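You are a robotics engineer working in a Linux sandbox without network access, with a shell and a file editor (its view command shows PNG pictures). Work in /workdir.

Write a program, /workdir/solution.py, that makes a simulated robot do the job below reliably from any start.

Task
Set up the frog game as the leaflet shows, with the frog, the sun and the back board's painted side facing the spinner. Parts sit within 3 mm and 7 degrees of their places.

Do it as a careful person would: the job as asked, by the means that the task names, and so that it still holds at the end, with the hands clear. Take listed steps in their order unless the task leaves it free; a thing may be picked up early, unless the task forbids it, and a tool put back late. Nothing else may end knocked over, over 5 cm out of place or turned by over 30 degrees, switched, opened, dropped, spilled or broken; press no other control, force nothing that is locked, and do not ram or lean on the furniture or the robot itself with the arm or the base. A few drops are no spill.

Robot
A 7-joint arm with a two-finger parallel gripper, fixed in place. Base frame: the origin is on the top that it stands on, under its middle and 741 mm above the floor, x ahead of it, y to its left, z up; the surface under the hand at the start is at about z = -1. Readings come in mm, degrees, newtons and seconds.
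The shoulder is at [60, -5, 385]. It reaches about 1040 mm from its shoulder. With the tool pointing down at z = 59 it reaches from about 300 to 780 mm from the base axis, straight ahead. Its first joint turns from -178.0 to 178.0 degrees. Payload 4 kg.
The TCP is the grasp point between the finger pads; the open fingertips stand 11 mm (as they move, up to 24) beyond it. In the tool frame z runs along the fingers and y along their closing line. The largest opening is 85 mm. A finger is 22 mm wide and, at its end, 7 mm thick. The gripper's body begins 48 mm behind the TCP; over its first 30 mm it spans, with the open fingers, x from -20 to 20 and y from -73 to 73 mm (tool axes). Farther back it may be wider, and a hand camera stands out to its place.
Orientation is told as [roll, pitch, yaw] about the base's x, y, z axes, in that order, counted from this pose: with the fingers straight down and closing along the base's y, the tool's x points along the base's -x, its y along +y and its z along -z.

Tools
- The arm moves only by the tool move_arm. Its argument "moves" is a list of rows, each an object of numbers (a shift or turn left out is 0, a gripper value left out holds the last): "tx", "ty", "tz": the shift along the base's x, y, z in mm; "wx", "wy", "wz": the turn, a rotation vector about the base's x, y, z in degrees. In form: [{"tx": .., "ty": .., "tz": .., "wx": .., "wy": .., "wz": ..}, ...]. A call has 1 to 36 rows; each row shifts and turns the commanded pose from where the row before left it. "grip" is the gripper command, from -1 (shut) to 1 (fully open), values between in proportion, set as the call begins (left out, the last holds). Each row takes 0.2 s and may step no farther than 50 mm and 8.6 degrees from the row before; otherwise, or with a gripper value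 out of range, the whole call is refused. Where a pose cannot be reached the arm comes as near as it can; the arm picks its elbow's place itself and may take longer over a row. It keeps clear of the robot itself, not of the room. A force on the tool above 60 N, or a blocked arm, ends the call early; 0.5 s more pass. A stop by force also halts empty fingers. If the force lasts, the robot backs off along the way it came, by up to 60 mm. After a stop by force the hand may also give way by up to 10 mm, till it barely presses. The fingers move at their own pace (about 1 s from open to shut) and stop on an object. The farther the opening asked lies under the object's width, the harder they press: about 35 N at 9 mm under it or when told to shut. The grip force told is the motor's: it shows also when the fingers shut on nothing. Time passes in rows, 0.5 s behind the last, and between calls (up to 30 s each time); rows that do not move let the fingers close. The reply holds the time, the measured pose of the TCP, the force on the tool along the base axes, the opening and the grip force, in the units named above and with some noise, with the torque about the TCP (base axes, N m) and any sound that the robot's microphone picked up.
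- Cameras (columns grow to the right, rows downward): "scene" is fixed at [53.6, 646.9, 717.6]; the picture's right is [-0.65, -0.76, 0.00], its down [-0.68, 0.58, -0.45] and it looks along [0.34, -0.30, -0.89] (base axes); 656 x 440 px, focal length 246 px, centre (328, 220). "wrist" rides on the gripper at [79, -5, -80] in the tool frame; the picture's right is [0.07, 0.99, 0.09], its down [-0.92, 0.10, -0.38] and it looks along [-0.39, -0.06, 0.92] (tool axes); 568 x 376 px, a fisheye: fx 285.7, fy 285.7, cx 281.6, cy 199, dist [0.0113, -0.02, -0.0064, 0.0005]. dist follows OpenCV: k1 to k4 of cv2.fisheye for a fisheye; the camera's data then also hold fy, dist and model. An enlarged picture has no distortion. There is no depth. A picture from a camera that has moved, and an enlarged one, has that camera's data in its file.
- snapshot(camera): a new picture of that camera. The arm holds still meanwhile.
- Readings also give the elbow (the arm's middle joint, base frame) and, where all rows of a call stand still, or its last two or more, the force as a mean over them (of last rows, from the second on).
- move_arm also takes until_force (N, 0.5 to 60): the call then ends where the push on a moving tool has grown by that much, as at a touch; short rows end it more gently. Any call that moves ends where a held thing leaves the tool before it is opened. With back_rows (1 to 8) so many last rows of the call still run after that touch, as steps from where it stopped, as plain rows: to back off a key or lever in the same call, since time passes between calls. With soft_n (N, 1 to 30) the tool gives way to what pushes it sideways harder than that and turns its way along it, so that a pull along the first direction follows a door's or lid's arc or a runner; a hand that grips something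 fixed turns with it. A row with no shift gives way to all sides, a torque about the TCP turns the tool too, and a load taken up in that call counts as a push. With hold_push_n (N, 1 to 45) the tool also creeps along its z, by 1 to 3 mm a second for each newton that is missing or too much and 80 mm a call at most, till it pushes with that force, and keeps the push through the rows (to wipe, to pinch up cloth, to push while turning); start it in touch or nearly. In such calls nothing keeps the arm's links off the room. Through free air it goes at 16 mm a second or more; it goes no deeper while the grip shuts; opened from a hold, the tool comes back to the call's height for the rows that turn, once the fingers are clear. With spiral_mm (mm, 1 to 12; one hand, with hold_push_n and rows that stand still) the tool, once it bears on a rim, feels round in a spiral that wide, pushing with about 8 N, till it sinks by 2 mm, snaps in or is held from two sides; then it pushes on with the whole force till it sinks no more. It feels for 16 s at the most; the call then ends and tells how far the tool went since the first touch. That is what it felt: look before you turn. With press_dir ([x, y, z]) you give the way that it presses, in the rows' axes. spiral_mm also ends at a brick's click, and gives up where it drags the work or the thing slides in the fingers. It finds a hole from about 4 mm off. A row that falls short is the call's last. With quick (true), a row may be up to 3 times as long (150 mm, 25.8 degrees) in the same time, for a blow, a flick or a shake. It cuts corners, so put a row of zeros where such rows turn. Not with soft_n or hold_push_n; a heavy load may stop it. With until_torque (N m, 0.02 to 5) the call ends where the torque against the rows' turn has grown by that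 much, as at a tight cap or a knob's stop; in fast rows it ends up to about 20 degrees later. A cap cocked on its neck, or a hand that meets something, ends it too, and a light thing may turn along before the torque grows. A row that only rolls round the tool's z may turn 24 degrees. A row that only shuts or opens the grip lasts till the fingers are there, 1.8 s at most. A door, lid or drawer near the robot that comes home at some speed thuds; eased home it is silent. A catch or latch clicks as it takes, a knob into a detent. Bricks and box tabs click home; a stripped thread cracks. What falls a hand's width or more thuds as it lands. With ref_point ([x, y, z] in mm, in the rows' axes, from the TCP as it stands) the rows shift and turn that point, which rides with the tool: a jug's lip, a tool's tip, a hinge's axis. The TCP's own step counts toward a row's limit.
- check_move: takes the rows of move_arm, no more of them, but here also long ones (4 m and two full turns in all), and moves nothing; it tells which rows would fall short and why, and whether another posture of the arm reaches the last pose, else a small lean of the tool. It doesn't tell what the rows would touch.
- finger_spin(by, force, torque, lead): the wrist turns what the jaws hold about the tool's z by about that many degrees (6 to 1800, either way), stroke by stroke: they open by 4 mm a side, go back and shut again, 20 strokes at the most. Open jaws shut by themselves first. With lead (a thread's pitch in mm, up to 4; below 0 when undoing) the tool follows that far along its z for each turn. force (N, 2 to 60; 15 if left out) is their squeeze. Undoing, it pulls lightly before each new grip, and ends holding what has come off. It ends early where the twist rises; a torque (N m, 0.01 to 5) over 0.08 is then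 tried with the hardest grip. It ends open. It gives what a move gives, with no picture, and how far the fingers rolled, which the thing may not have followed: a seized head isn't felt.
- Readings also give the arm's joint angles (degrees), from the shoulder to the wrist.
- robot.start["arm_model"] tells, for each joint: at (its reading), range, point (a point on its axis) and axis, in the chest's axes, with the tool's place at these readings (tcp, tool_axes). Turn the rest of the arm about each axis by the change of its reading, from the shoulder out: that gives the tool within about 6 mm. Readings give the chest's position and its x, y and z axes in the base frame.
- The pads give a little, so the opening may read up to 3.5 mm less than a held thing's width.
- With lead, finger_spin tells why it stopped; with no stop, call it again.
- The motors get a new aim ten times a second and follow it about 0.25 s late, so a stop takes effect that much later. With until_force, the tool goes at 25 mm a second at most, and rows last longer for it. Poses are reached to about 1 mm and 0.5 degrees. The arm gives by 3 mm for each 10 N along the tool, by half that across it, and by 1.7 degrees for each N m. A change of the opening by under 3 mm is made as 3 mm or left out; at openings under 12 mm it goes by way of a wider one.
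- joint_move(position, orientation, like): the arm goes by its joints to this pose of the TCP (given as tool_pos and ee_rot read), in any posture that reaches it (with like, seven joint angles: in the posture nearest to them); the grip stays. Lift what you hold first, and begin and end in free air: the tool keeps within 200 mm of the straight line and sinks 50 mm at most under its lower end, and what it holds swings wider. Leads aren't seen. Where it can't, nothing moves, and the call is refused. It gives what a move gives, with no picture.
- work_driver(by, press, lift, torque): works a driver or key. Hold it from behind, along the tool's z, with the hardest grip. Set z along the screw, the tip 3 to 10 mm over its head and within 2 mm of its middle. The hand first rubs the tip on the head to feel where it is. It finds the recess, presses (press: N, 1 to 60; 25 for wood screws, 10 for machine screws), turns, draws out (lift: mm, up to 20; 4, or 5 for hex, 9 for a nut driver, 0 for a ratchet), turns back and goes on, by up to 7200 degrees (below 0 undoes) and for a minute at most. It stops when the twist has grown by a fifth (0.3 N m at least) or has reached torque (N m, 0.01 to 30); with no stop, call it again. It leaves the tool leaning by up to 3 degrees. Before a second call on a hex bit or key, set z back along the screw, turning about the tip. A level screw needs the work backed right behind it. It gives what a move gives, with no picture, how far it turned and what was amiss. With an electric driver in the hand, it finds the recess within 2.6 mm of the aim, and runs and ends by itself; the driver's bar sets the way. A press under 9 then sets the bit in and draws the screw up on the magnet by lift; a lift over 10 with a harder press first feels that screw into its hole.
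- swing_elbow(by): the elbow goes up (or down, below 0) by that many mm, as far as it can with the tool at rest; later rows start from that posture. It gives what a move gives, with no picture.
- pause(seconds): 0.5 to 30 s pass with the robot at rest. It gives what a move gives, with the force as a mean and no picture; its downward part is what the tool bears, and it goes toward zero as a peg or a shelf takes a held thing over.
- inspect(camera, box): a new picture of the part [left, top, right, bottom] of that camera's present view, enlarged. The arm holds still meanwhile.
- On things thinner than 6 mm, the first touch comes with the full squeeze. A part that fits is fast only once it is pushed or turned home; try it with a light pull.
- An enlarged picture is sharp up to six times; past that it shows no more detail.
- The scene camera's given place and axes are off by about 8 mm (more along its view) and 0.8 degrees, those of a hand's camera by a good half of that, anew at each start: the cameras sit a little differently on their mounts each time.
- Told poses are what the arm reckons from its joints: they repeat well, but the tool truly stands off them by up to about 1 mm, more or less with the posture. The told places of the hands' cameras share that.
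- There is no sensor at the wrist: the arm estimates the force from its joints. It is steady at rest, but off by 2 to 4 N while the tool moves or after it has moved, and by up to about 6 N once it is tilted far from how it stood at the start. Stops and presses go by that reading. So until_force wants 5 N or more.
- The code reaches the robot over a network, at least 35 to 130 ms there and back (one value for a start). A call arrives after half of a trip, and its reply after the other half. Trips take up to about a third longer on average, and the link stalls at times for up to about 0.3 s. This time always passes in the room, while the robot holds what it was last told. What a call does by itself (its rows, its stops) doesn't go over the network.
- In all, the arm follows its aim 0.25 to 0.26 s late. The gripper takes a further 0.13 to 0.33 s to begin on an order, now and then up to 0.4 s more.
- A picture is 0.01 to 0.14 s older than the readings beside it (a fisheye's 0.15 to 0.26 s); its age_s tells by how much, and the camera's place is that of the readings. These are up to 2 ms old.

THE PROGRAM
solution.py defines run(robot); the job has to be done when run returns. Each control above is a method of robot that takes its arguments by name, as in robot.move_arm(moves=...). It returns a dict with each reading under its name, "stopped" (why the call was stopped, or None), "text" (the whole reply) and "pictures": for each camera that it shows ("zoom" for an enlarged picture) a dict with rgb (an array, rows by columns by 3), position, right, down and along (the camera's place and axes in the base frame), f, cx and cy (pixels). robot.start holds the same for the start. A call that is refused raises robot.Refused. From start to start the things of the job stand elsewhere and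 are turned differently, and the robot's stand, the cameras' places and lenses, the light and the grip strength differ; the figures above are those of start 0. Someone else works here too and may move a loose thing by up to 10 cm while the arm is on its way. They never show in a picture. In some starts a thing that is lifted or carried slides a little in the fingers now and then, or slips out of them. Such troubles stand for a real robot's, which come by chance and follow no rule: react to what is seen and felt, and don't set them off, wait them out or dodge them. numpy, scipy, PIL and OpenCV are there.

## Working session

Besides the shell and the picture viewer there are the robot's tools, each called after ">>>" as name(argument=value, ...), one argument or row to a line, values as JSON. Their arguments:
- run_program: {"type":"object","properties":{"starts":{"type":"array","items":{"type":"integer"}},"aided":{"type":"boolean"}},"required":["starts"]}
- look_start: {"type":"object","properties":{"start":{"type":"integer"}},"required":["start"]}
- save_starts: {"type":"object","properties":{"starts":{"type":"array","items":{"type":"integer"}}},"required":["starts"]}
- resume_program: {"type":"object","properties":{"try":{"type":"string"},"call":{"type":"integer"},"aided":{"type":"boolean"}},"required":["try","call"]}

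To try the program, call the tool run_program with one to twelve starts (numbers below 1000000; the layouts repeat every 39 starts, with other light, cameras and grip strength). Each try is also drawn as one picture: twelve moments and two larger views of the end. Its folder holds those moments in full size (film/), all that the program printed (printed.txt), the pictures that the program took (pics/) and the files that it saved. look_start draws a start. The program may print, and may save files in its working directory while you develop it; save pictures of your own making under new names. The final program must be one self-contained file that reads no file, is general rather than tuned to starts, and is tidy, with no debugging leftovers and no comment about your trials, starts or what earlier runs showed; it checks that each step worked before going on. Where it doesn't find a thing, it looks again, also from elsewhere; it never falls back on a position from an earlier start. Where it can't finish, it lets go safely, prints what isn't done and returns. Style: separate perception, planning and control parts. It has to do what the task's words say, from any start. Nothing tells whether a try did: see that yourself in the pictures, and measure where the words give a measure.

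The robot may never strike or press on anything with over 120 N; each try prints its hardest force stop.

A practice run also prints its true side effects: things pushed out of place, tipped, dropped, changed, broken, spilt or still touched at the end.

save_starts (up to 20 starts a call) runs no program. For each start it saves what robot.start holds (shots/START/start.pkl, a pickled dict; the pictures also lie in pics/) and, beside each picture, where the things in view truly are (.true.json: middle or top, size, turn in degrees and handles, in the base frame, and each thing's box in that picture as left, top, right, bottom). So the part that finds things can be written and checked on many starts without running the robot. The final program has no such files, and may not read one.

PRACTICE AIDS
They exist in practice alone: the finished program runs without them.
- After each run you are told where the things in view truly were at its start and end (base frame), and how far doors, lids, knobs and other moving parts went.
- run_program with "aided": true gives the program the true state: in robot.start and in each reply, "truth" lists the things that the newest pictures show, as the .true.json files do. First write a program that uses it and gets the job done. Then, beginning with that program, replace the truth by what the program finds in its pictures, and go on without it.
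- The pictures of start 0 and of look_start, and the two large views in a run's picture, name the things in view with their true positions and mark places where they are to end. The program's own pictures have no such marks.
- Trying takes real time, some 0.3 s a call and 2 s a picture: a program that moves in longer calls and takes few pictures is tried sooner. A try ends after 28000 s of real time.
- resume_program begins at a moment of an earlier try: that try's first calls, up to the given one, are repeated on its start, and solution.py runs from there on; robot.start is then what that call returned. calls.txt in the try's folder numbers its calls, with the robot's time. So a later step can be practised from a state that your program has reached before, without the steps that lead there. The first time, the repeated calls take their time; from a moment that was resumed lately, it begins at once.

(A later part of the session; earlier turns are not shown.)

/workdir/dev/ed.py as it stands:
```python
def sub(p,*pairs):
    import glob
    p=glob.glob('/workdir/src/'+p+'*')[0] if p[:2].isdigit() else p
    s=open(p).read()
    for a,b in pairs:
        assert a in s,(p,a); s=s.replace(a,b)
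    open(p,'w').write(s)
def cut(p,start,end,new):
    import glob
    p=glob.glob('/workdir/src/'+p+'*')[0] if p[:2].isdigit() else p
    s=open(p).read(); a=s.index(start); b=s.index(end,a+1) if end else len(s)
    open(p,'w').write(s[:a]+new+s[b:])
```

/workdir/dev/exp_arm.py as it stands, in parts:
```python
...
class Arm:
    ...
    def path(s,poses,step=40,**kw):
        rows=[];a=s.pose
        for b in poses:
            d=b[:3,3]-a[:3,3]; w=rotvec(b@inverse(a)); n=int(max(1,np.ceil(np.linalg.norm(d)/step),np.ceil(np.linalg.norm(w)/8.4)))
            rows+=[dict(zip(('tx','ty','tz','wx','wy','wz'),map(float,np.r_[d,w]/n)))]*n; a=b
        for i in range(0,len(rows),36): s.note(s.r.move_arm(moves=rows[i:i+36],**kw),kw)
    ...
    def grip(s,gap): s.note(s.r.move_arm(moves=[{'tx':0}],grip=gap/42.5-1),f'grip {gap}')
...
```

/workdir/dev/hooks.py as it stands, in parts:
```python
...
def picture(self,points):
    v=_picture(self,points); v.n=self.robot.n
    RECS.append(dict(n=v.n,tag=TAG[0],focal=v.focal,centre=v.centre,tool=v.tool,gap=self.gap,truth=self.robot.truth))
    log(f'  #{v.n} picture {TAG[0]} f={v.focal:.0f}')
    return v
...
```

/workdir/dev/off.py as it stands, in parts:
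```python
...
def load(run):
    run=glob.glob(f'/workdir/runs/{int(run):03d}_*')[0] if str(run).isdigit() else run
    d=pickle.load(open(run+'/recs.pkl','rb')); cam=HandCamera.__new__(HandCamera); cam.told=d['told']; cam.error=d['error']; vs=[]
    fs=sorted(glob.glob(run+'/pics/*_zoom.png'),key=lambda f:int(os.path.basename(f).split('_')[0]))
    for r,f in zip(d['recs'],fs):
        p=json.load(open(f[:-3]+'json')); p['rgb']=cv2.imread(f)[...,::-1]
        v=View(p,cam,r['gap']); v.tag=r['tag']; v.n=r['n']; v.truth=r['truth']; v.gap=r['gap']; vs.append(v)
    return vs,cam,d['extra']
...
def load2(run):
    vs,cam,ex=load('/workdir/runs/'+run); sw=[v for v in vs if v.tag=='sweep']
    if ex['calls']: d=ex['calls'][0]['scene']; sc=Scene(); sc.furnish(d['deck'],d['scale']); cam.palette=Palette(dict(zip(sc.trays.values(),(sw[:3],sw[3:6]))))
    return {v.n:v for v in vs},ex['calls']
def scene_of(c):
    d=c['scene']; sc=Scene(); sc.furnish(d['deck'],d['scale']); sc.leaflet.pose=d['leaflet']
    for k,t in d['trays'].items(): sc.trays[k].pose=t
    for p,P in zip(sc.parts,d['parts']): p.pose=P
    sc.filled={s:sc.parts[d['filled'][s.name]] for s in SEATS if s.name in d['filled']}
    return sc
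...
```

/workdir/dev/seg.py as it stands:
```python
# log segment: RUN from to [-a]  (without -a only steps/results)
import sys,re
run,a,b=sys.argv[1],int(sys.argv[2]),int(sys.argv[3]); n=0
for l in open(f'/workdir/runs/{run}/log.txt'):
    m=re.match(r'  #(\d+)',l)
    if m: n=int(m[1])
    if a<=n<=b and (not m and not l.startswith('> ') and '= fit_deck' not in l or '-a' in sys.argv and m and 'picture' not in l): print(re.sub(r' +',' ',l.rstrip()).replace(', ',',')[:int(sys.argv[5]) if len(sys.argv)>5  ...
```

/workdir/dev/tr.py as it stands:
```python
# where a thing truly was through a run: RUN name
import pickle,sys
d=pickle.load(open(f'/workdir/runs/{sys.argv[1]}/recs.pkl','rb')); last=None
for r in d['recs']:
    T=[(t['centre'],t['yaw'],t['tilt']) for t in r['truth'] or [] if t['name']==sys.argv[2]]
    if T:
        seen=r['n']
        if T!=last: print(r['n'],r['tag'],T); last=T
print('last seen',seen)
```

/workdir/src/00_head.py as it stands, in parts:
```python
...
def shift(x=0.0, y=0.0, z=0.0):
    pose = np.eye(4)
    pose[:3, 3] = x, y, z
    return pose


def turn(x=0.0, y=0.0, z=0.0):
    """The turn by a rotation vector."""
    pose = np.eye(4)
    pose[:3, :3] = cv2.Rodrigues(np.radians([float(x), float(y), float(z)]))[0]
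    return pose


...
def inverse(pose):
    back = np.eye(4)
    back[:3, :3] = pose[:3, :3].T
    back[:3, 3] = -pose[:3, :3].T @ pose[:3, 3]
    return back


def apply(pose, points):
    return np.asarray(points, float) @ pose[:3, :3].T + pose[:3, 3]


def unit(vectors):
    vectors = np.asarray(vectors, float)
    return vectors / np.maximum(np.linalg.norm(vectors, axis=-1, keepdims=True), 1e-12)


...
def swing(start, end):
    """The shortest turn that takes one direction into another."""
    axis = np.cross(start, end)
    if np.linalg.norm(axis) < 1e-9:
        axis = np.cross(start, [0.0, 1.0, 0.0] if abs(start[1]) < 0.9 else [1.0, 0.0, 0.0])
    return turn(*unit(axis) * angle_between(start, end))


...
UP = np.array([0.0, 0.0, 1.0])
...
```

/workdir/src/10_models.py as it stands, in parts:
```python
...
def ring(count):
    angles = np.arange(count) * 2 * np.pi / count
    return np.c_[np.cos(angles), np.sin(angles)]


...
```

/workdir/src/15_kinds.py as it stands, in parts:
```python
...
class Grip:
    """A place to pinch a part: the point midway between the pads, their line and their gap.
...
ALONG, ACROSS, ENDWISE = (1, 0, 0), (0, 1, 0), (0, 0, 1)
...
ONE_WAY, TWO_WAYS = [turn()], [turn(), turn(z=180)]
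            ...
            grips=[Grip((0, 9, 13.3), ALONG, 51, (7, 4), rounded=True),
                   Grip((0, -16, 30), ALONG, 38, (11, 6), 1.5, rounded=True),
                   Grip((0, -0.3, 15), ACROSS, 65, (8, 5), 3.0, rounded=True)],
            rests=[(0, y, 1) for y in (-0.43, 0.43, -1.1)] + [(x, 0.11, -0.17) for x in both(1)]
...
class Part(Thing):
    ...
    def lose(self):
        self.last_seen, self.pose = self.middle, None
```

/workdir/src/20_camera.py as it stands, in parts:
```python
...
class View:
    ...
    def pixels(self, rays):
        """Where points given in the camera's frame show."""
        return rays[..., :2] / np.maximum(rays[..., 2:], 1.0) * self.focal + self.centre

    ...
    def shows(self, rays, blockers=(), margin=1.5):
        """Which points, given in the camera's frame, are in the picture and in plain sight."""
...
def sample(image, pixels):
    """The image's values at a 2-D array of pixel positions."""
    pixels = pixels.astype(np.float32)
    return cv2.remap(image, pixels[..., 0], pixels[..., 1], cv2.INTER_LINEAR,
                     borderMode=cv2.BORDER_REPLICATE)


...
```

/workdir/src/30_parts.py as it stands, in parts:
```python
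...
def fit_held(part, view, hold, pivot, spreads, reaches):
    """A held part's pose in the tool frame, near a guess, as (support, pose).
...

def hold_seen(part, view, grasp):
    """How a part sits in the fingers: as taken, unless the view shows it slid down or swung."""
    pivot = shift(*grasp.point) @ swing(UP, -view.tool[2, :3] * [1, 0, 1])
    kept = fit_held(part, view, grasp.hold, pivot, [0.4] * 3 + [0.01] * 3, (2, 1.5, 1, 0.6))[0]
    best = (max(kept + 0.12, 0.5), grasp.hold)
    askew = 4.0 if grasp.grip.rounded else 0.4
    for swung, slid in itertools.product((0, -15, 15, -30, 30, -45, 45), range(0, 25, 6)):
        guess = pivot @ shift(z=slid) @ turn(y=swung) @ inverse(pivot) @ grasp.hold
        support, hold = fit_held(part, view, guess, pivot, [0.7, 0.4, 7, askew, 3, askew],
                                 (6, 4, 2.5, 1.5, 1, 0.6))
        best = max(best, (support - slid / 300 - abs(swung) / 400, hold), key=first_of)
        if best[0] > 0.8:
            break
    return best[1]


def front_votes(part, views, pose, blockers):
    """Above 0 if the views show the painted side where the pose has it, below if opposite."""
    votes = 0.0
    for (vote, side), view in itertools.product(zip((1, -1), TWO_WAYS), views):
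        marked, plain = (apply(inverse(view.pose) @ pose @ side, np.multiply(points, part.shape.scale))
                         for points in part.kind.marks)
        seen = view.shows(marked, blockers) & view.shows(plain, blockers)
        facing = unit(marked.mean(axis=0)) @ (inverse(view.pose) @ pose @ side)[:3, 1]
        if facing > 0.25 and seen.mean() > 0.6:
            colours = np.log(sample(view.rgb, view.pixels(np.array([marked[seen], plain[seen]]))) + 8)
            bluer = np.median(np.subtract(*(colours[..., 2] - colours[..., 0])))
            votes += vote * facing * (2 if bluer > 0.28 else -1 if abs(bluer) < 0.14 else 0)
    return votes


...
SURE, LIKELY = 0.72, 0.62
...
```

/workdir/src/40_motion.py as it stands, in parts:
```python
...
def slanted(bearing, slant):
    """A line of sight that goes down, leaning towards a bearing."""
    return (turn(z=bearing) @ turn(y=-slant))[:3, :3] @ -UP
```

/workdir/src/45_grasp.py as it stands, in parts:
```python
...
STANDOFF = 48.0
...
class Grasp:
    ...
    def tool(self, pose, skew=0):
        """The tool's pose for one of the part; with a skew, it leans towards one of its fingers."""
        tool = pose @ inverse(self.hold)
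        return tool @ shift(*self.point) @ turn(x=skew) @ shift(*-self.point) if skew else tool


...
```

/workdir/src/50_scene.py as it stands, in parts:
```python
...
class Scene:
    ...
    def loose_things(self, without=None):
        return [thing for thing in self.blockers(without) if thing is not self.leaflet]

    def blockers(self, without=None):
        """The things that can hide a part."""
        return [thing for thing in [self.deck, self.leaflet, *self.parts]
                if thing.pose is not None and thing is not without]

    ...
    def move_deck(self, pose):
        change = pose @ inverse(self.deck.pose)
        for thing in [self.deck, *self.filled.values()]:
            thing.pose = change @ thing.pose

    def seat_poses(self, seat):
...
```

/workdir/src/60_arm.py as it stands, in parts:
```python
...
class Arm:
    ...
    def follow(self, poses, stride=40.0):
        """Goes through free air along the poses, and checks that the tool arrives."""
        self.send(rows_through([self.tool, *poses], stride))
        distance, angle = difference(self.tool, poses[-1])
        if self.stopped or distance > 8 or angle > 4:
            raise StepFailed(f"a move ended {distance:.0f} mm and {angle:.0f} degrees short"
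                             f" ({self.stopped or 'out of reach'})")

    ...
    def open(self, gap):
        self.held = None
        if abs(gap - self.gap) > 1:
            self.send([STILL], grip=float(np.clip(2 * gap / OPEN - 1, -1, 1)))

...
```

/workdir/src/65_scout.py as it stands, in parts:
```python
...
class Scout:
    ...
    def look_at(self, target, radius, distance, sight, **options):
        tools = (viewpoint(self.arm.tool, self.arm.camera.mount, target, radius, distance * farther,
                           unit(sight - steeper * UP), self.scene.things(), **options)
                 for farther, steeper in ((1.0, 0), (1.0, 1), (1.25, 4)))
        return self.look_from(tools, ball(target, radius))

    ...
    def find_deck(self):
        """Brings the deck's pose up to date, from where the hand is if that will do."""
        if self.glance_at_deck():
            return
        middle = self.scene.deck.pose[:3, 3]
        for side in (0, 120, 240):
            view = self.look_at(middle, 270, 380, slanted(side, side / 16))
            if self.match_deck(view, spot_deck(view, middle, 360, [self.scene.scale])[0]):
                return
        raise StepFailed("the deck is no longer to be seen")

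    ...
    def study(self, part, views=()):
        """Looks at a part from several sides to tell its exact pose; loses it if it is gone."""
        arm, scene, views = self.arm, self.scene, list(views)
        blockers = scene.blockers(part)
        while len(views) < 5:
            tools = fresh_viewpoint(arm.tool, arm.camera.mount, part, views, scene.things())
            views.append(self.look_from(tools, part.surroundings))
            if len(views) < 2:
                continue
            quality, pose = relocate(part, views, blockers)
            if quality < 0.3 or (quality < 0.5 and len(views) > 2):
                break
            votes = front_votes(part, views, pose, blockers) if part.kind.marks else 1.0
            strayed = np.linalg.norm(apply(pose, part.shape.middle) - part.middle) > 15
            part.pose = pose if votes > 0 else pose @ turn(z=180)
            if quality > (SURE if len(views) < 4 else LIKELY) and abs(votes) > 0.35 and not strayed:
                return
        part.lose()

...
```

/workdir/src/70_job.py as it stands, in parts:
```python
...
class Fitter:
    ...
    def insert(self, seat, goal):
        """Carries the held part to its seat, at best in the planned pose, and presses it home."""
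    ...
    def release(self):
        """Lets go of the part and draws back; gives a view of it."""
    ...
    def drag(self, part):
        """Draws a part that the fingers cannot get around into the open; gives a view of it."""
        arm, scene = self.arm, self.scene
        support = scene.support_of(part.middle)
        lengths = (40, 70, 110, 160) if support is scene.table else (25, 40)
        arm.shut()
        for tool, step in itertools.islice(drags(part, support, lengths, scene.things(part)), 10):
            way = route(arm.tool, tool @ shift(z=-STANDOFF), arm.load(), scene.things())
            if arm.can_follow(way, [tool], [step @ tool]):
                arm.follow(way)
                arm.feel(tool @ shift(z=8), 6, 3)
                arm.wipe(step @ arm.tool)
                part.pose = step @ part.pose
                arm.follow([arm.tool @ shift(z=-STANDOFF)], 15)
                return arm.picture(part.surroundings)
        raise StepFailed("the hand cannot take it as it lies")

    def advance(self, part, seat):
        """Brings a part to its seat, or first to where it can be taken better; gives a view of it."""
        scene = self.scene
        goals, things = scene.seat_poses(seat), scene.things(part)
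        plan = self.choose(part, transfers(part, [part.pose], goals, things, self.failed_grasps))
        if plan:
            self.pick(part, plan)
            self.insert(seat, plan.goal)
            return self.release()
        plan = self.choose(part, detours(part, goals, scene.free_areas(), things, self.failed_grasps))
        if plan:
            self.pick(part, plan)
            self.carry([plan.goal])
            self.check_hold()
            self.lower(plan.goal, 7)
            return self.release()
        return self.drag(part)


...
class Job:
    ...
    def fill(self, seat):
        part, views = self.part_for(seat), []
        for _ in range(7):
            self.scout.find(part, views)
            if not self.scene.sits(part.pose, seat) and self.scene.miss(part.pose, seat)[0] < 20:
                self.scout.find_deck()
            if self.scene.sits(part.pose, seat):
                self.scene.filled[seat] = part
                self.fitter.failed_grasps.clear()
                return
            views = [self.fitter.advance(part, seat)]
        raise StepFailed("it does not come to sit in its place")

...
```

View /workdir/dev/v.png

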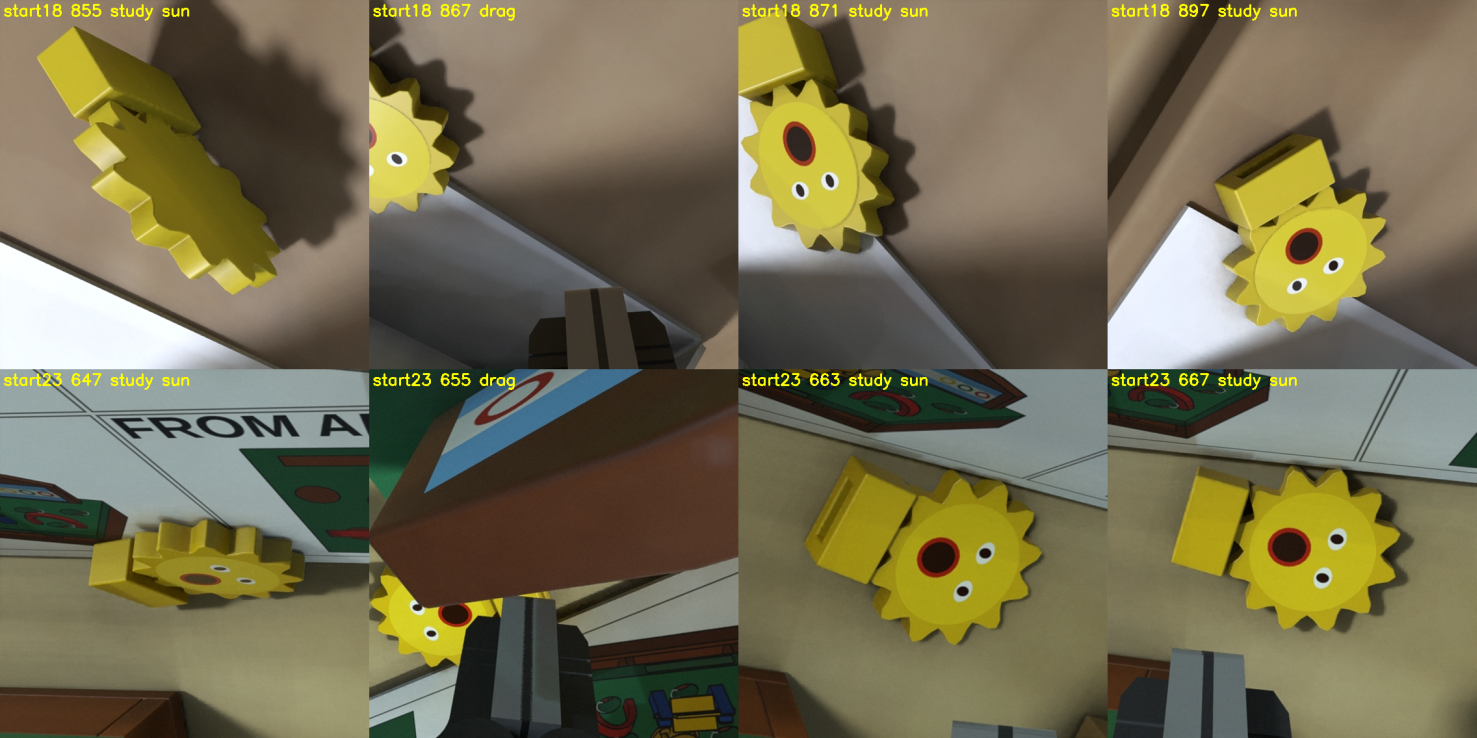

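```bash
cd /workdir && cat src/40_motion.py src/45_grasp.py
```

```text
# ======================================================================================
# Planning: reach, clearance, routes and viewpoints
# ======================================================================================

SHOULDER = np.array([60.0, 0.0, 385.0])
UPPER_ARM, FOREARM, HAND = 420.8, 314.4, 309.5
WRIST_RANGE = (256.0, 727.0)
OPEN = 85


def wrist_of(tool):
    return tool[:3, 3] - HAND * tool[:3, 2] - SHOULDER


def posture(tool):
    """The joint angles for a tool pose, with the elbow up."""
    wrist = wrist_of(tool)
    cosine = (wrist @ wrist - UPPER_ARM ** 2 - FOREARM ** 2) / (2 * UPPER_ARM * FOREARM)
    elbow = np.arccos(np.clip(cosine, -1, 1))
    shoulder = (np.arctan2(np.hypot(*wrist[:2]), wrist[2])
                - np.arctan2(FOREARM * np.sin(elbow), UPPER_ARM + FOREARM * np.cos(elbow)))
    shoulder, elbow = np.degrees([shoulder, elbow])
    rest = turn(y=-shoulder - elbow) @ turn(z=-heading(wrist)) @ tool
    roll = (heading(rest[:3, 2]) + 90) % 180 - 90
    rest = turn(z=-roll) @ rest
    bend = heading([rest[2, 2], rest[0, 2]])
    spin = heading(-(turn(y=-bend) @ rest)[:3, 0])
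    return np.array([heading(wrist), shoulder, 0.0, elbow, -roll, bend, -spin])


def strain(tool):
    """How awkward a tool pose is for the arm; infinite if it is out of reach."""
    stretch = np.linalg.norm(wrist_of(tool))
    if not WRIST_RANGE[0] <= stretch <= WRIST_RANGE[1]:
        return np.inf
    radius, bearing, *_, spin = np.abs(to_polar(tool))
    roll, bend, last = np.abs(posture(tool)[4:])
    spin = max(spin, last)
    if bend > 108 or spin > 166 or bearing > 125:
        return np.inf
    return (max(0, stretch - 712) / 15 + max(0, 275 - stretch) / 25 + max(0, 220 - radius) / 40
            + max(0, spin - 135) / 20 + max(0, roll - 45) / 30)


def to_polar(tool):
    """Wrist radius, bearing, TCP height, sideways and inward lean, and spin.

    The last joint is in the middle of its range at spin 0, with the camera on the outer side.
    """
    wrist = wrist_of(tool)
    local = turn(z=-heading(wrist)) @ tool
    lean = swing(-UP, local[:3, 2])
    return np.r_[np.hypot(*wrist[:2]), heading(wrist), tool[2, 3], rotvec(lean)[:2],
                 heading((inverse(lean) @ local)[:3, 0])]


def attitude(bearing, sideways, inward, spin):
    return turn(z=bearing) @ turn(sideways, inward) @ turn(z=spin + 180) @ FINGERS_DOWN


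def from_polar(polar):
    """The tool pose for polar values, with the wrist drawn into the arm's range."""
    radius, bearing, height = polar[:3]
    tool = attitude(bearing, *polar[3:])
    above = height - HAND * tool[2, 2] - SHOULDER[2]
    limits = np.sqrt(np.maximum(np.add(WRIST_RANGE, both(3)) ** 2 - above ** 2, 0))
    tool[:3, 3] = SHOULDER + turn(z=bearing)[:3, 0] * np.clip(radius, *limits) + HAND * tool[:3, 2]
    tool[2, 3] = height
    return tool


def clearance(shape, pose, things, enough=40.0):
    """The least distance from a shape to any of the things, or enough if it is more."""
    least = enough
    for thing in things:
        relative = inverse(pose) @ thing.pose
        if thing.bulky:
            least = min(least, thing.shape.distance(shape, inverse(relative), least))
        else:
            least = min(least, shape.distance(thing.shape, relative, least))
    return least


def polar_steps(corners):
    """Tool poses in short steps along a chain of polar values."""
    poses = []
    for start, end in zip(corners, corners[1:]):
        count = int(np.ceil(np.max(np.abs(end - start) / [20, 2.5, 20, 6, 6, 8])))
        poses += [from_polar(start + (end - start) * (i + 1) / count) for i in range(count)]
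    return poses


def route(start, goal, load, things, margin=10.0):
    """The lowest clear way between tool poses; load lists (shape, pose in the tool frame)."""
    def room(tool):
        return min(clearance(shape, tool @ pose, things, margin) for shape, pose in load)

    first, last = to_polar(start), to_polar(goal)
    for level in np.arange(min(first[2], last[2]), max(first[2], last[2], 400) + 21, 15):
        over = [np.r_[polar[:2], max(level, polar[2]), polar[3:]] for polar in (first, last)]
        if all(room(tool) >= margin for tool in polar_steps(over)):
            return polar_steps([first, *over, last])[:-1] + [goal]
    raise StepFailed("there is no clear way for the hand")


def aimed(tool, mount, target, ray, distance):
    """The tool's attitude, placed so that its camera has the target along a ray of the tool."""
    placed = tool.copy()
    placed[:3, 3] = target - tool[:3, :3] @ (mount[:3, 3] + distance * unit(ray))
    return placed


def viewpoint(now, mount, target, radius, distance, sight, things, spin=None, slack=True):
    """A tool pose from which a ball is in clear view, about along the wanted line of sight.

    With slack, the ball may show off the middle of the picture, so the tool need not lean.
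    """
    spread = np.degrees(np.arctan2(radius, distance))
    free = np.maximum([22 - spread, 42 - spread], 0) * slack
    bearing = heading(target - SHOULDER)
    spin = to_polar(now)[5] if spin is None else spin
    options = []
    for sideways, inward, more in itertools.product((0, -22, 22), (0, -12, -24, -36, -48, 12, 24),
                                                    (0, -30, 30, -60, 60, -90, 90)):
        tool = attitude(bearing, sideways, inward, np.clip(spin + more, -150, 150))
        wanted = tool[:3, :3].T @ sight
        angles = np.clip(np.degrees(np.arctan2(wanted[:2], wanted[2])) + [10, 0], -free, free)
        ray = np.r_[np.tan(np.radians(angles - [10, 0])), 1]
        askew = angle_between(ray, wanted) / 3 + np.hypot(sideways, inward) / 20 + abs(more) / 30
        for farther in (1.0, 1.3, 1.7):
            options.append((askew + 8 * (farther - 1), aimed(tool, mount, target, ray, distance * farther)))
    best = (np.inf, None)
    for cost, tool in sorted(options, key=first_of):
        if cost >= best[0]:
            break
        cost += strain(tool)
        if cost < best[0] and clearance(hand_shape(OPEN), tool, things, 21) > 20:
            best = (cost, tool)
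    if best[1] is None:
        raise StepFailed("there is no place to look from")
    return best[1]


def slanted(bearing, slant):
    """A line of sight that goes down, leaning towards a bearing."""
    return (turn(z=bearing) @ turn(y=-slant))[:3, :3] @ -UP


def fresh_viewpoint(now, mount, part, views, things):
    """The viewpoint that adds most to what the views show of a part."""
    target, radius = part.middle, part.shape.radius
    earlier = [target - view.pose[:3, 3] for view in views]
    probes = target + 0.7 * (part.corners[::len(part.corners) // 24] - target)
    others = [thing for thing in things if thing is not part]
    options = []
    for side in range(0, 360, 45):
        sight = slanted(heading(part.pose[:3, 0]) + side + 15, 33)
        tool = viewpoint(now, mount, target, 0.6 * radius, max(215, 2.3 * radius), sight, things)
        eye = (tool @ mount)[:3, 3]
        hidden = np.any([thing.hides(eye, probes) for thing in others], axis=0).mean()
        apart = min([50] + [angle_between(target - eye, other) for other in earlier])
        facing = abs(unit(target - eye) @ part.pose[:3, 1]) * (part.kind.marks is not None)
        distance, angle = difference(now, tool)
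        effort = distance / 1500 + angle / 400 + strain(tool) / 2
        options.append((effort + 3 * hidden - apart / 40 - min(facing, 0.45), tool))
    return [tool for _, tool in sorted(options, key=first_of)]


def cruising_height(start, goal, things):
    """A height above all loose things that could be pushed into the way between two points."""
    way = np.linspace(start, goal, 12)[:, :2]
    return 12 + max([goal[2]] + [thing.corners[:, 2].max() for thing in things
                                 if np.hypot(*(way - thing.middle[:2]).T).min() < thing.shape.radius + 100])


# ======================================================================================
# Planning: grasps
# ======================================================================================

STANDOFF = 48.0
DOUBT = 1.0


@dataclass(eq=False)
class Grasp:
    """A way to hold a part: its pose and the grip's point, both in the tool frame."""
    hold: np.ndarray
    point: np.ndarray
    width: float
    grip: Grip
    cost: float

    def tool(self, pose, skew=0):
        """The tool's pose for one of the part; with a skew, it leans towards one of its fingers."""
        tool = pose @ inverse(self.hold)
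        return tool @ shift(*self.point) @ turn(x=skew) @ shift(*-self.point) if skew else tool


@dataclass
class Transfer:
    """A plan to take a part with a grasp and bring it from a start pose to a goal pose."""
    cost: float
    grasp: Grasp
    opening: int
    skew: float
    start: np.ndarray
    goal: np.ndarray


@functools.lru_cache(maxsize=None)
def grasps_of(part):
    grasps, scale = [], part.shape.scale
    for grip in part.kind.grips:
        axis, width = np.array(grip.axis, float), grip.width * scale
        for lean, side, (rank, depth) in itertools.product(np.arange(-180, 180, 7.5), both(1),
                                                           enumerate(grip.depths)):
            ahead = -(turn(*axis * lean) @ swing(ALONG, axis))[:3, 2]
            point = UP * (fingertip(width) - depth * scale)
            tool = shift(*np.multiply(grip.point, scale))
            tool[:3, :3] = np.column_stack([np.cross(side * axis, ahead), side * axis, ahead])
            grasps.append(Grasp(shift(*point) @ inverse(tool), point, width, grip, grip.cost + 0.5 * rank))
    return grasps


def squared(grasp, hold, scale):
    """The grasp that comes about when the pads close on a part that has a pose in the tool frame."""
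    point = apply(hold, np.multiply(grasp.grip.point, scale))
    axis = hold[:3, :3] @ grasp.grip.axis
    centred = point * [1, 0, 1]
    return replace(grasp, point=centred,
                   hold=shift(*centred) @ swing(axis, axis * [0, 1, 0]) @ shift(*-point) @ hold)


def lean_costs(grasps, poses):
    """For each grasp and pose of the part, the cost of the tool's lean."""
    downward = -np.array([grasp.hold[2, :3] for grasp in grasps]) @ np.reshape(poses, (-1, 4, 4))[:, 2, :3].T
    lean = np.degrees(np.arccos(np.clip(downward, -1, 1)))
    return np.where(lean < 80, (lean / 28) ** 2 + lean / 60, np.inf)


def access(part, pose, grasp, things, skew=0):
    """The cost of closing on, or letting go of, a part at a pose, and the opening to do it with."""
    tool, width, placed = grasp.tool(pose, skew), round(grasp.width), Thing(part.shape, pose)
    cost = max(map(strain, (tool, tool @ shift(z=-STANDOFF), raised(tool, 22))))
    if (cost < np.inf and clearance(hand_shape(width), tool, things, 1) > 0.9
            and clearance(hand_shape(width + 4), grasp.tool(pose), [placed], 1.5) >= 1.2):
        loose = [thing for thing in things if not thing.bulky]
        for spare, penalty in ((13, 0.0), (7, 1.0)):
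            opening = min(OPEN, width + spare)
            hand, way = hand_shape(opening), [tool @ shift(z=-back) for back in np.linspace(0, STANDOFF, 4)]
            if all(clearance(hand, stop, [placed] + things, 1.5) >= 1.2 for stop in way):
                room = min(clearance(hand, stop, loose, 6.0) for stop in way)
                if room > 3 or spare < 10:
                    return cost + penalty + (6 - room) / 3 + abs(skew) / 3, opening
    return np.inf, OPEN


def transfers(part, starts, goals, things, failed=()):
    """Plans to bring a part from any of the start poses to any of the goals, the best first.

    A part that lies loose may be taken askew, since the closing fingers set it square.
    """
    grasps, poses = grasps_of(part), starts + goals

    @functools.lru_cache(maxsize=None)
    def reach(g, end):
        loose = poses[end] is part.pose and tilt_of(part.pose) > 10
        for skew in (0, -15, 15) if loose else (0,):
            cost, opening = access(part, poses[end], grasps[g], things, skew)
            if cost < np.inf:
                break
        return cost, opening, skew

    costs = np.array([grasp.cost + sum(1.5 for other in failed if difference(other.hold, grasp.hold)[1] < 12)
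                      for grasp in grasps])
    costs = costs[:, None, None] + lean_costs(grasps, starts)[..., None] + lean_costs(grasps, goals)[:, None]
    ready = []
    for index in np.argsort(costs, axis=None)[:np.isfinite(costs).sum()]:
        g, start, goal = np.unravel_index(index, costs.shape)
        cost = costs[g, start, goal]
        while ready and ready[0][0] <= cost:
            yield heapq.heappop(ready)[2]
        ends = [start, len(starts) + goal][::1 if len(starts) <= len(goals) else -1]
        if all(reach(g, end)[0] < np.inf for end in ends):
            cost += sum(reach(g, end)[0] for end in ends)
            cost += np.ptp([to_polar(grasps[g].tool(poses[end]))[5] for end in ends]) / 400
            plan = Transfer(cost, grasps[g], *reach(g, start)[1:], starts[start], goals[goal])
            heapq.heappush(ready, (cost, index, plan))
    yield from (plan for *_, plan in sorted(ready))


def free_poses(part, rest, spots, things):
    """The poses, turned any way on any of the spots, at which a resting part is clear of all else."""
    poses = [spot @ turn(z=yaw) @ rest for spot in spots for yaw in range(0, 360, 30)]
    return [pose for pose in poses if clearance(part.shape, raised(pose, 12), things, 11) > 10]


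def detours(part, goals, areas, things, failed=()):
    """Plans to put a part on a free spot so that it can go on, in one step or more, to a goal."""
    for spots, up in itertools.product(areas, part.kind.rests):
        poses = [raised(pose, -DOUBT) for pose in free_poses(part, part.shape.resting(up), spots, things)]
        onward = itertools.islice(transfers(part, poses, goals, things), 40)
        useful = list({id(plan.start): raised(plan.start, DOUBT) for plan in onward}.values())
        yield from itertools.islice(transfers(part, [part.pose], useful, things, failed), 8)
        goals = goals + useful


def drags(part, support, lengths, things):
    """Ways to draw a hemmed-in part into the open with a fingertip on it, as (tool pose, shift)."""
    skin = apply(part.pose, part.shape.skin)
    spread = np.hypot(*(skin - part.middle)[:, :2].T)
    near = skin[np.hypot(*(skin - skin[spread.argmin()])[:, :2].T) < 7]
    touch = np.r_[near[:, :2].mean(axis=0), near[:, 2].max()]
    tools = [shift(*touch) @ attitude(heading(touch - SHOULDER), *angles) @ shift(z=-fingertip(0))
             for angles in itertools.product(*[range(-30, 31, 15)] * 2, range(-150, 151, 30))]
    tools.sort(key=lambda tool: strain(tool) - tilt_of(tool) / 20)
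    others = [thing for thing in things if thing is not support]
    tight = clearance(part.shape, raised(part.pose, 2), others, 0) - 1
    for length, way in itertools.product(lengths, ring(16)):
        steps = [shift(*way * far) for far in np.linspace(0, length, length // 10 + 1)]
        ends = [step @ part.pose for step in steps[-2:]]
        if (all(clearance(part.shape, raised(step @ part.pose, 2), others, 0) > tight for step in steps)
                and all(next(transfers(part, [end], [end], things), None) for end in ends)):
            for tool in shift(*way * 3) @ tools:
                if all(strain(stop) < np.inf and clearance(hand_shape(0), stop, things, 2) > 1
                       for stop in [tool @ shift(z=-STANDOFF)] + [step @ tool for step in steps]):
                    yield tool, steps[-1]
                    break
```

```bash
cd /workdir/dev && python3 seg.py 018_start18 895 960 | grep -v '= locate\|trim\|fill f' | cut -c1-130 | head -12; cat > t23.py <<'E'
# mark colours per view
from off import *
for run,ns in (('018_start23',(671,)),('018_start18',range(900,915))):
    V,C=load2(run)
    for c in [c for c in C if c['kind']=='relocate' and c['n']<=max(ns)][-1:]:
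        sc=scene_of(c); p=sc.parts[c['part']]
        for v in [V[n] for n in c['views']]:
            for side in TWO_WAYS:
                m,pl=(apply(inverse(v.pose)@c['pose']@side,np.multiply(x,p.shape.scale)) for x in p.kind.marks)
                facing=unit(m.mean(0))@(inverse(v.pose)@c['pose']@side)[:3,1]
                if facing>0: col=sample(v.rgb,v.pixels(np.array([m,pl]))); print(run,v.n,round(facing,2),v.shows(m,sc.blockers(p)).mean(),np.median(col,1).ravel())
E
python3 t23.py; python3 seg.py 018_start16 1007 1300 | grep -v '= locate\|trim' | cut -c1-150 | head -30; python3 tr.py 018_start16 'sun face' | tail -3
```

```text
= relocate 4.0s q=0.36 sun c=[ 516.5 -316.7 -3.1] yaw=96.4 tilt=4.2 | err [-5.5 -8.7 -1.1] yaw 11.0 tilt 90
= front_votes 0.0s 0.38
= relocate 6.6s q=0.44 sun c=[ 519. -318.2 -19.1] yaw=93.3 tilt=144.4 | err [ -3. -10.2 -17.1] yaw 11.0 tilt 90
= take_stock []
= relocate 0.3s q=0.91 sun c=[ 521. -307.4 -2.1] yaw=11.1 tilt=90.2 | err [-1. 0.6 -0.1] yaw 11.0 tilt 90
= front_votes 0.0s 0.0
= relocate 0.7s q=0.90 sun c=[ 521.2 -307.3 -1.9] yaw=-169.0 tilt=90.2 | err [-0.8 0.7 0.1] yaw 11.0 tilt 90
= front_votes 0.0s 0.0
= relocate 1.1s q=0.91 sun c=[ 521.1 -307.5 -2.2] yaw=11.1 tilt=90.5 | err [-0.9 0.5 -0.2] yaw 11.0 tilt 90
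= front_votes 0.0s 0.0
= relocate 1.4s q=0.91 sun c=[ 521. -307.4 -2.1] yaw=-168.9 tilt=90.5 | err [-1. 0.6 -0.1] yaw 11.0 tilt 90
= front_votes 0.0s 0.0
018_start23 655 0.75 0.16666666666666666 [37.54 18.36  6.97 65.44 42.71 24.67]
018_start23 659 0.95 0.8333333333333334 [ 45.45  38.89  34.13 190.2  178.2   39.52]
018_start23 663 0.84 0.8333333333333334 [ 28.81  15.31   8.75 165.42 155.65  22.24]
018_start23 667 0.95 0.8333333333333334 [ 34.76  21.55  13.92 185.97 174.53  27.37]
018_start23 671 0.91 0.8333333333333334 [ 33.62  22.17  15.41 178.24 168.03  27.22]
018_start18 897 0.7 1.0 [201.81 186.28  55.94 201.53 185.34  55.1 ]
018_start18 901 0.16 1.0 [230.3  220.05  63.75 218.13 201.54  74.74]
= relocate 0.5s q=0.88 frog c=[515.8 -46.8 69.7] yaw=-145.8 tilt=0.0 | err [-0.2 -0.8 0.7] yaw -146.0 tilt 0
= relocate 0.5s q=0.96 post c=[498.4 40.8 63.8] yaw=34.5 tilt=0.0 | err [ 0.4 -0.2 -0.2] yaw 34.0 tilt 0
= relocate 0.3s q=0.92 post c=[440.3 1.4 63.3] yaw=35.0 tilt=0.0 | err [-0.7 -0.6 -0.7] yaw 35.0 tilt 0
= relocate 0.2s q=0.97 spinner c=[468.5 21.6 79.3] yaw=34.5 tilt=12.1 | err [-0.5 -0.4 -0.7] yaw -146.0 tilt 12
= relocate 0.2s q=1.00 bridge c=[553.6 65.5 64.4] yaw=34.1 tilt=0.0 | err [-0.4 -0.5 -0.6] yaw -146.0 tilt 0
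= relocate 0.2s q=1.00 bridge c=[397.3 -41. 64.8] yaw=34.2 tilt=0.0 | err [ 0.3 0. -0.2] yaw 34.0 tilt 0
= relocate 0.2s q=0.93 back board c=[ 555.1 -104. 89.8] yaw=34.3 tilt=0.0 | err [ 0.1 -0. -0.2] yaw -146.0 tilt 0
= front_votes 0.0s -1.45
= review ['frog','right bridge']
= relocate 0.1s q=0.98 post c=[498.1 40.8 63.4] yaw=34.9 tilt=0.0 | err [ 0.1 -0.2 -0.6] yaw 34.0 tilt 0
= choose NONE
= choose NONE
= drag post c=[521.2 50.3 63.4] yaw=34.9 tilt=0.0 | err [23.2 10.3 -0.6] yaw 34.0 tilt 0
= relocate 0.5s q=1.00 post c=[497.7 39.8 63.6] yaw=34.6 tilt=0.0 | err [-0.3 -0.2 -0.4] yaw 34.0 tilt 0
= relocate 0.1s q=1.00 post c=[497.7 39.8 63.7] yaw=34.5 tilt=0.0 | err [-0.3 -0.2 -0.3] yaw 34.0 tilt 0
= choose NONE
= choose NONE
= drag post c=[520.8 49.3 63.7] yaw=34.5 tilt=0.0 | err [22.8 8.3 -0.3] yaw 34.0 tilt 0
= relocate 0.6s q=0.91 post c=[498.3 41.1 63.6] yaw=34.4 tilt=0.0 | err [ 0.3 0.1 -0.4] yaw 34.0 tilt 0
= relocate 0.1s q=0.94 post c=[498.2 41. 63.8] yaw=34.4 tilt=0.0 | err [ 0.2 -0. -0.2] yaw 34.0 tilt 0
= choose NONE
= choose NONE
= drag post c=[526.5 69.3 63.8] yaw=34.4 tilt=0.0 | err [29.5 28.3 -0.2] yaw 34.0 tilt 0
! study failed #1129: there is no place to look from
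! fill failed #1129: there is no place to look from
! sweep failed #1149: there is no clear way for the hand
! review failed #1149: there is no clear way for the hand
! find_deck failed #1153: there is no clear way for the hand
! review failed #1153: there is no clear way for the hand
! find_deck failed #1156: there is no clear way for the hand
978 find_deck [([472.0, -98.0, 304.0], 139.0, 86)]
985 release [([464.0, -100.0, 57.0], 122.0, 94)]
last seen 1165
```

```bash
cd /workdir/dev && cat > t24.py <<'E'
# deck & leaflet estimates vs truth over a run
import pickle,sys,glob,numpy as np
np.set_printoptions(suppress=True,precision=1,linewidth=200)
for run in sorted(glob.glob('/workdir/runs/'+sys.argv[1])):
    d=pickle.load(open(run+'/recs.pkl','rb')); C=d['extra']['calls']
    if not C: continue
    def tr(n,name): return [t for r in d['recs'] if r['n']<=n for t in r['truth'] or [] if t['name']==name][-1]
    E=[]
    for c in C:
        D=c['scene']['deck']; t=tr(c['n'],'frog game deck'); E.append([c['n'],*(D[:2,3]-t['centre'][:2]),D[2,3]-C[0]['scene']['deck'][2,3],(np.degrees(np.arctan2(D[1,0],D[0,0]))-t['yaw']+180)%360-180,np.degrees(np.arccos(min(1,D[2,2])))])
    E=np.array(E); L=C[0]['scene']['leaflet']; o=[]
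    for n in (C[0]['n'],C[-1]['n']): t=tr(n,'frog game leaflet'); o.append((np.linalg.inv(L)@[*t['centre'],1])[:2]-[0,97])
    print(run[14:],'last',E[-1],'max',np.abs(E[:,1:]).max(0),'leaflet',*o)
E
python3 t24.py '01[678]*'
```

```text
016_start130 last [361.   -0.3   1.2   0.   -0.4   0. ] max [6.1 2.3 0.  1.4 0. ] leaflet [-2.8 -0.7] [-2.8 -0.7]
016_start19 last [778.    0.2   0.2  -0.   -0.6   0. ] max [1.6 2.  0.  0.7 0. ] leaflet [-3.2  5.3] [-3.2  5.3]
016_start22 last [347.    0.6   0.4  -0.    0.1   0. ] max [0.6 0.5 0.  0.1 0. ] leaflet [-2.6 -2. ] [-2.6 -2. ]
016_start36 last [342.   -0.1  -0.7  -0.   -0.3   0. ] max [0.3 0.9 0.  0.3 0. ] leaflet [-2.5  4.5] [-2.5  4.5]
016_start39 last [489.    0.1   0.1  -0.    0.4   0. ] max [0.5 0.7 0.  0.4 0. ] leaflet [-1.7  4.8] [-1.7  4.8]
016_start403 last [341.    0.4  -0.4   0.   -0.3   0. ] max [0.4 1.  0.  0.4 0. ] leaflet [-1.9  3.8] [-1.9  3.8]
016_start91 last [358.    1.4   0.9  -0.   -0.1   0. ] max [1.5 1.5 0.  0.2 0. ] leaflet [-0.4  0.8] [-0.4  0.8]
017_start1 last [647.    0.4   1.   -0.   -0.3   0. ] max [0.4 1.1 0.  0.3 0. ] leaflet [-1.3  3.2] [-1.5  4.6]
017_start10 last [549.   -0.2   1.    0.    0.1   0. ] max [0.6 1.7 0.  0.2 0. ] leaflet [-0. -0.] [-1.3  8.8]
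017_start29 last [565.   -0.2   0.3   0.    0.1   0. ] max [0.4 0.7 0.  0.1 0. ] leaflet [-2.6  4. ] [-2.6  4. ]
017_start5 last [187.    0.3  -0.7   0.    0.3   0. ] max [0.3 0.8 0.  0.4 0. ] leaflet [-5.4 -2.9] [-5.4 -2.9]
017_start6 last [956.   -0.8   1.8   0.   -0.3   0. ] max [1.3 1.9 0.  0.3 0. ] leaflet [0.3 4. ] [-0.6  4.5]
017_start7 last [728.    0.4  -0.    0.   -0.3   0. ] max [0.9 0.8 0.  0.4 0. ] leaflet [-2.5  4.4] [-2.5  5.8]
017_start9 last [770.   -0.4  -0.5   0.    0.3   0. ] max [0.7 0.5 0.  0.5 0. ] leaflet [-2.   3.5] [-2.3  5.7]
017_start91 last [315.    1.5   1.    0.   -0.1   0. ] max [1.5 1.  0.1 0.2 0. ] leaflet [-1.6  1.2] [-1.6  1.2]
018_start14 last [734.   -0.5   0.7   0.    0.3   0. ] max [1.2 0.9 0.  0.4 0. ] leaflet [-0.5  6.4] [-0.5  6.4]
018_start15 last [589.    0.4   0.3   0.1  -0.4   0. ] max [1.  1.4 0.1 0.4 0. ] leaflet [-0.8 -1.7] [-0.8 -1.7]
018_start16 last [1121.    -0.4    0.2   -0.     8.9   88.3] max [ 1.5  1.1  0.   8.9 88.3] leaflet [-2.7  1.4] [-2.7  1.4]
018_start17 last [728.    0.1  -0.6   0.   -0.7   0. ] max [1.2 1.9 0.  0.7 0. ] leaflet [-1.2  4.3] [2.4 8.6]
018_start18 last [1114.    -2.3   -0.7    0.     0.1    0. ] max [2.3 1.2 0.  0.4 0. ] leaflet [-4.   2.5] [-4.   2.5]
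018_start20 last [941.   -0.3  -0.    0.   -0.1   3.4] max [1.  0.5 0.  0.1 3.4] leaflet [-0.7  4.6] [-3.4  9.8]
018_start23 last [1000.    -0.8    0.1   -0.     0.     0. ] max [0.8 0.6 0.  0.2 0. ] leaflet [-1.8  3.7] [-3.1 22.9]
018_start24 last [282.    0.2   0.2   0.   -0.4   0. ] max [0.2 0.2 0.  0.4 0. ] leaflet [-1.2  5. ] [-1.2  5. ]
```

```bash
cd /workdir && cat > /tmp/e.py <<'E'
import sys; sys.path.insert(0,'/workdir/dev')
from ed import *
sub('50',('''        change = pose @ inverse(self.deck.pose)
        for thing in [self.deck, *self.filled.values()]:
            thing.pose = change @ thing.pose
''','''        for part in self.filled.values():
            part.pose = pose @ inverse(self.deck.pose) @ part.pose
        self.deck.pose = pose
'''))
sub('65',('''            votes = front_votes(part, views, pose, blockers) if part.kind.marks else 1.0
''','''            votes = front_votes(part, views, pose, scene.loose_things(part)) if part.kind.marks else 1.0
'''),('''            part.pose = pose if votes > 0 else pose @ turn(z=180)
            if quality > (SURE if len(views) < 4 else LIKELY) and abs(votes) > 0.35 and not strayed:
''','''            part.pose = pose if votes >= 0 else pose @ turn(z=180)
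            sided = abs(votes) > 0.35 or len(views) == 5
            if quality > (SURE if len(views) < 4 else LIKELY) and sided and not strayed:
'''),('''        for side in (0, 120, 240):
            view = self.look_at(middle, 270, 380, slanted(side, side / 16))
''','''        for aside in [(0, 0), *ring(3) * 170]:
            view = self.look_at(middle + [*aside, 0], 300, 380, -UP)
'''))
sub('15',('''                   Grip((0, -16, 30), ALONG, 38, (11, 6), 1.5, rounded=True),
''',''))
sub('70',('''        """Draws a part that the fingers cannot get around into the open; gives a view of it."""''','''        """Draws a part that the fingers cannot get around into the open."""'''),
('''                part.pose = step @ part.pose
                arm.follow([arm.tool @ shift(z=-STANDOFF)], 15)
                return arm.picture(part.surroundings)
''','''                part.pose = step @ part.pose
                part.lose()
                arm.follow([arm.tool @ shift(z=-STANDOFF)], 15)
                return
'''),('can be taken better; gives a view of it."""','can be taken better; gives views of it."""'),
('''            self.insert(seat, plan.goal)
            return self.release()''','''            self.insert(seat, plan.goal)
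            return [self.release()]'''),('''            return self.release()
        return self.drag(part)''','''            return [self.release()]
        self.drag(part)
        return []'''),('views = [self.fitter.advance(part, seat)]','views = self.fitter.advance(part, seat)'))
cut('30','def hold_seen(','def front_votes(','''def hold_seen(part, view, grasp):
    """How a part sits in the fingers: as taken, unless the view shows that it has slid or swung."""
    pivot = shift(*grasp.point) @ swing(UP, -view.tool[2, :3] * [1, 0, 1])
    kept = fit_held(part, view, grasp.hold, pivot, [0.4] * 3 + [0.01] * 3, (2, 1.5, 1, 0.6))[0]
    best = (max(kept + 0.12, 0.5), grasp.hold)
    askew = 4.0 if grasp.grip.rounded else 0.4
    swings = (0, -15, 15, -30, 30, -45, 45)
    straight_down = itertools.product([0.7], swings, [0], range(0, 25, 6))
    any_way = itertools.product([5], swings[:5], (0, -7, 7, -14, 14, -21, 21), (0, 7, -7, 14, -14))
    for doubt, swung, aside, down in itertools.chain(straight_down, any_way):
        guess = pivot @ shift(aside, 0, down) @ turn(y=swung) @ inverse(pivot) @ grasp.hold
        support, hold = fit_held(part, view, guess, pivot, [doubt, 0.4, 7, askew, 3, askew],
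                                 (6, 4, 2.5, 1.5, 1, 0.6))
        oddness = np.hypot(aside, down) / 300 + abs(swung) / 400 + (doubt - 0.7) / 80
        best = max(best, (support - oddness, hold), key=first_of)
        if best[0] > 0.8:
            break
    return best[1]


''')
E
python3 /tmp/e.py; cd dev; cat t15.py; timeout 550 python3 t15.py '018*' 2>&1 | cut -c1-220 | tail -30
```

```text
from off import *
for run in sorted(glob.glob('/workdir/runs/'+sys.argv[1])):
    run=os.path.basename(run)
    if run=='016_start29': continue
    V,C=load2(run)
    for c in C:
        if c['kind']!='held': continue
        v=V[c['views'][0]]; p=scene_of(c).parts[c['part']]
        t=time.time(); h=hold_seen(p,v,NS(hold=c['guess'],point=c['point'],grip=NS(rounded=c['rounded']))); t=time.time()-t
        pt=c['point']; d=six(shift(*-pt)@h@inverse(c['guess'])@shift(*pt))
        T=[x for x in v.truth or [] if KIND.get(x['name']) is p.kind]; cs=apply(v.tool@h,p.shape.corners); ce=apply(v.tool@h,(p.shape.corners.min(0)+p.shape.corners.max(0))/2)
        e=min((ce-x['centre'] for x in T),key=np.linalg.norm) if T else np.zeros(3)
        if d.any() or t>.5 or np.abs(e).max()>1.6: print(run,c['n'],p.kind.name,d,f'{t:.1f}s err',e.round(1))
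018_start14 136 frog [ 0.  0. -0.  0.  0.  0.] 0.1s err [0.3 0.5 1.8]
018_start15 92 frog [ 0. -0.  0.  0.  0.  0.] 0.1s err [1.  0.3 1.7]
018_start15 459 back board [-0.2 -0.3  3.3 -0.1  0.6  0.4] 0.0s err [ 0.1 -0.1  1.2]
018_start15 549 sun [-0.  0. -0.  0.  0.  0.] 0.1s err [1.  1.7 0.7]
018_start16 624 sun [ 4.8 -0.3 -0.9 -0.1 -0.3 -0.3] 1.0s err [-0.2  0.1 -0.7]
018_start16 633 sun [ 4.8 -0.3 -0.9 -0.1 -0.3 -0.3] 1.0s err [ 0.1 -0.1 -0.3]
018_start16 642 sun [ 4.8 -0.3 -0.9 -0.1 -0.3 -0.3] 1.0s err [ 0.5  0.1 -0. ]
018_start16 651 sun [ 4.8 -0.2 -0.9 -0.1 -0.3 -0.3] 1.0s err [-0.  -0.9  0.1]
018_start16 708 sun [ 3.  -0.1  0.3 -0.1  0.4 -0.1] 0.1s err [ 0.3  0.1 -1.3]
018_start16 794 sun [ 2.5 -0.   0.1  0.   0.2 -0.1] 0.1s err [-0.4 -0.2 -1.6]
018_start17 176 frog [-16.6  -0.1  11.8   0.3   0.1   0.1] 1.2s err [-0.9  0.6  0.4]
018_start17 468 bridge [-2.9 -0.1 -1.2 -0.2 -0.4  0.1] 1.1s err [ 0.1  0.3 -0. ]
018_start18 153 frog [-0.8 -0.1  1.7 -8.5  1.8  4.2] 0.1s err [-0.1 -0.5  1.7]
018_start18 289 spinner [ 1.2 -0.1  3.1  0.   1.4  0.1] 0.0s err [-0.6 -0.7  0.1]
018_start18 352 bridge [ 0. -0.  0.  0.  0.  0.] 0.0s err [-0.9  0.3  2.3]
018_start18 588 back board [ 1.2 -0.   0.  -0.2 -0.   0.2] 0.0s err [-0.6 -0.4  1.5]
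018_start18 676 back board [ 1.5 -0.3  1.   0.   0.5  0.1] 3.8s err [-0.9 -0.3 -0.3]
018_start18 706 back board [-0.4 -0.2  1.6 -0.1  1.7  0.2] 0.0s err [-1.4 -0.   1.5]
018_start18 724 back board [-0.7 -0.1  3.3  0.   1.7  0.1] 0.0s err [-1.   0.7  2.4]
018_start18 733 back board [-0.  0. -0.  0.  0.  0.] 0.0s err [-1.2  0.6  1.7]
018_start18 781 back board [ 1.2 -0.   0.6  0.2 -0.1  0.3] 0.0s err [-0.5 -1.9  0. ]
018_start18 810 back board [ 3.1 -0.1  5.5  0.  -0.7  0.2] 0.0s err [-0.2  0.3  0.1]
018_start20 412 back board [ 0.3 -0.   0.8  0.2  0.4 -0.3] 0.0s err [-0.2 -0.4  0.4]
018_start20 654 back board [ 0.3 -0.2 -0.6 -0.2  0.9  0.2] 0.0s err [-0.2  0.3  1.2]
018_start20 927 sun [ 0.1 -0.1  0.2 -0.6 -2.3  0.7] 0.1s err [ 0.1 -0.1  1.3]
018_start23 426 back board [ 0.7 -0.4  0.7 -0.2 -0.2 -0.2] 0.0s err [0.2 0.5 0.1]
```

```bash
cd /workdir/dev; grep -n 'fit_deck' ../runs/016_start130/log.txt | tail -12; timeout 500 python3 mc.py 0 14 2>&1 | tail -8 | cut -c1-250
```

```text
28:= fit_deck 0.0s [ 3.2 -5.7 -6.6  0.4 -0.2  1.4] sup=0.98 cov=1.00
33:= fit_deck 0.0s [ 1.7 -1.  -4.4  0.3  0.3  1.3] sup=0.98 cov=1.00
116:= fit_deck 0.0s [ 0.6 -0.6  0.   0.   0.  -0.2] sup=0.88 cov=0.82
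168:= fit_deck 0.0s [-0.6  0.7 -0.   0.   0.   0.2] sup=1.00 cov=0.66
216:= fit_deck 0.0s [-0.3 -0.4  0.  -0.   0.  -0.1] sup=0.96 cov=0.73
269:= fit_deck 0.0s [ 0.1  0.5 -0.  -0.   0.  -0. ] sup=0.99 cov=0.56
323:= fit_deck 0.0s [ 0.1  0.3  0.  -0.  -0.   0. ] sup=0.99 cov=0.41
362:= fit_deck 0.0s [-6.7 -0.9  0.  -0.  -0.   0.9] sup=0.93 cov=0.42
412:= fit_deck 0.0s [ 0.4 -1.4  0.   0.  -0.  -0. ] sup=0.90 cov=0.40
466:= fit_deck 0.0s [0.  0.7 0.  0.  0.  0.1] sup=0.92 cov=0.45
519:= fit_deck 0.0s [-0.1  0.5  0.  -0.   0.  -0. ] sup=0.98 cov=0.42
545:= fit_deck 0.0s [ 0.6 -0.3  0.   0.  -0.   0. ] sup=0.95 cov=0.38
frog ok 1.0 of 14 steps [0 6 8] t 2.9 9.0
```

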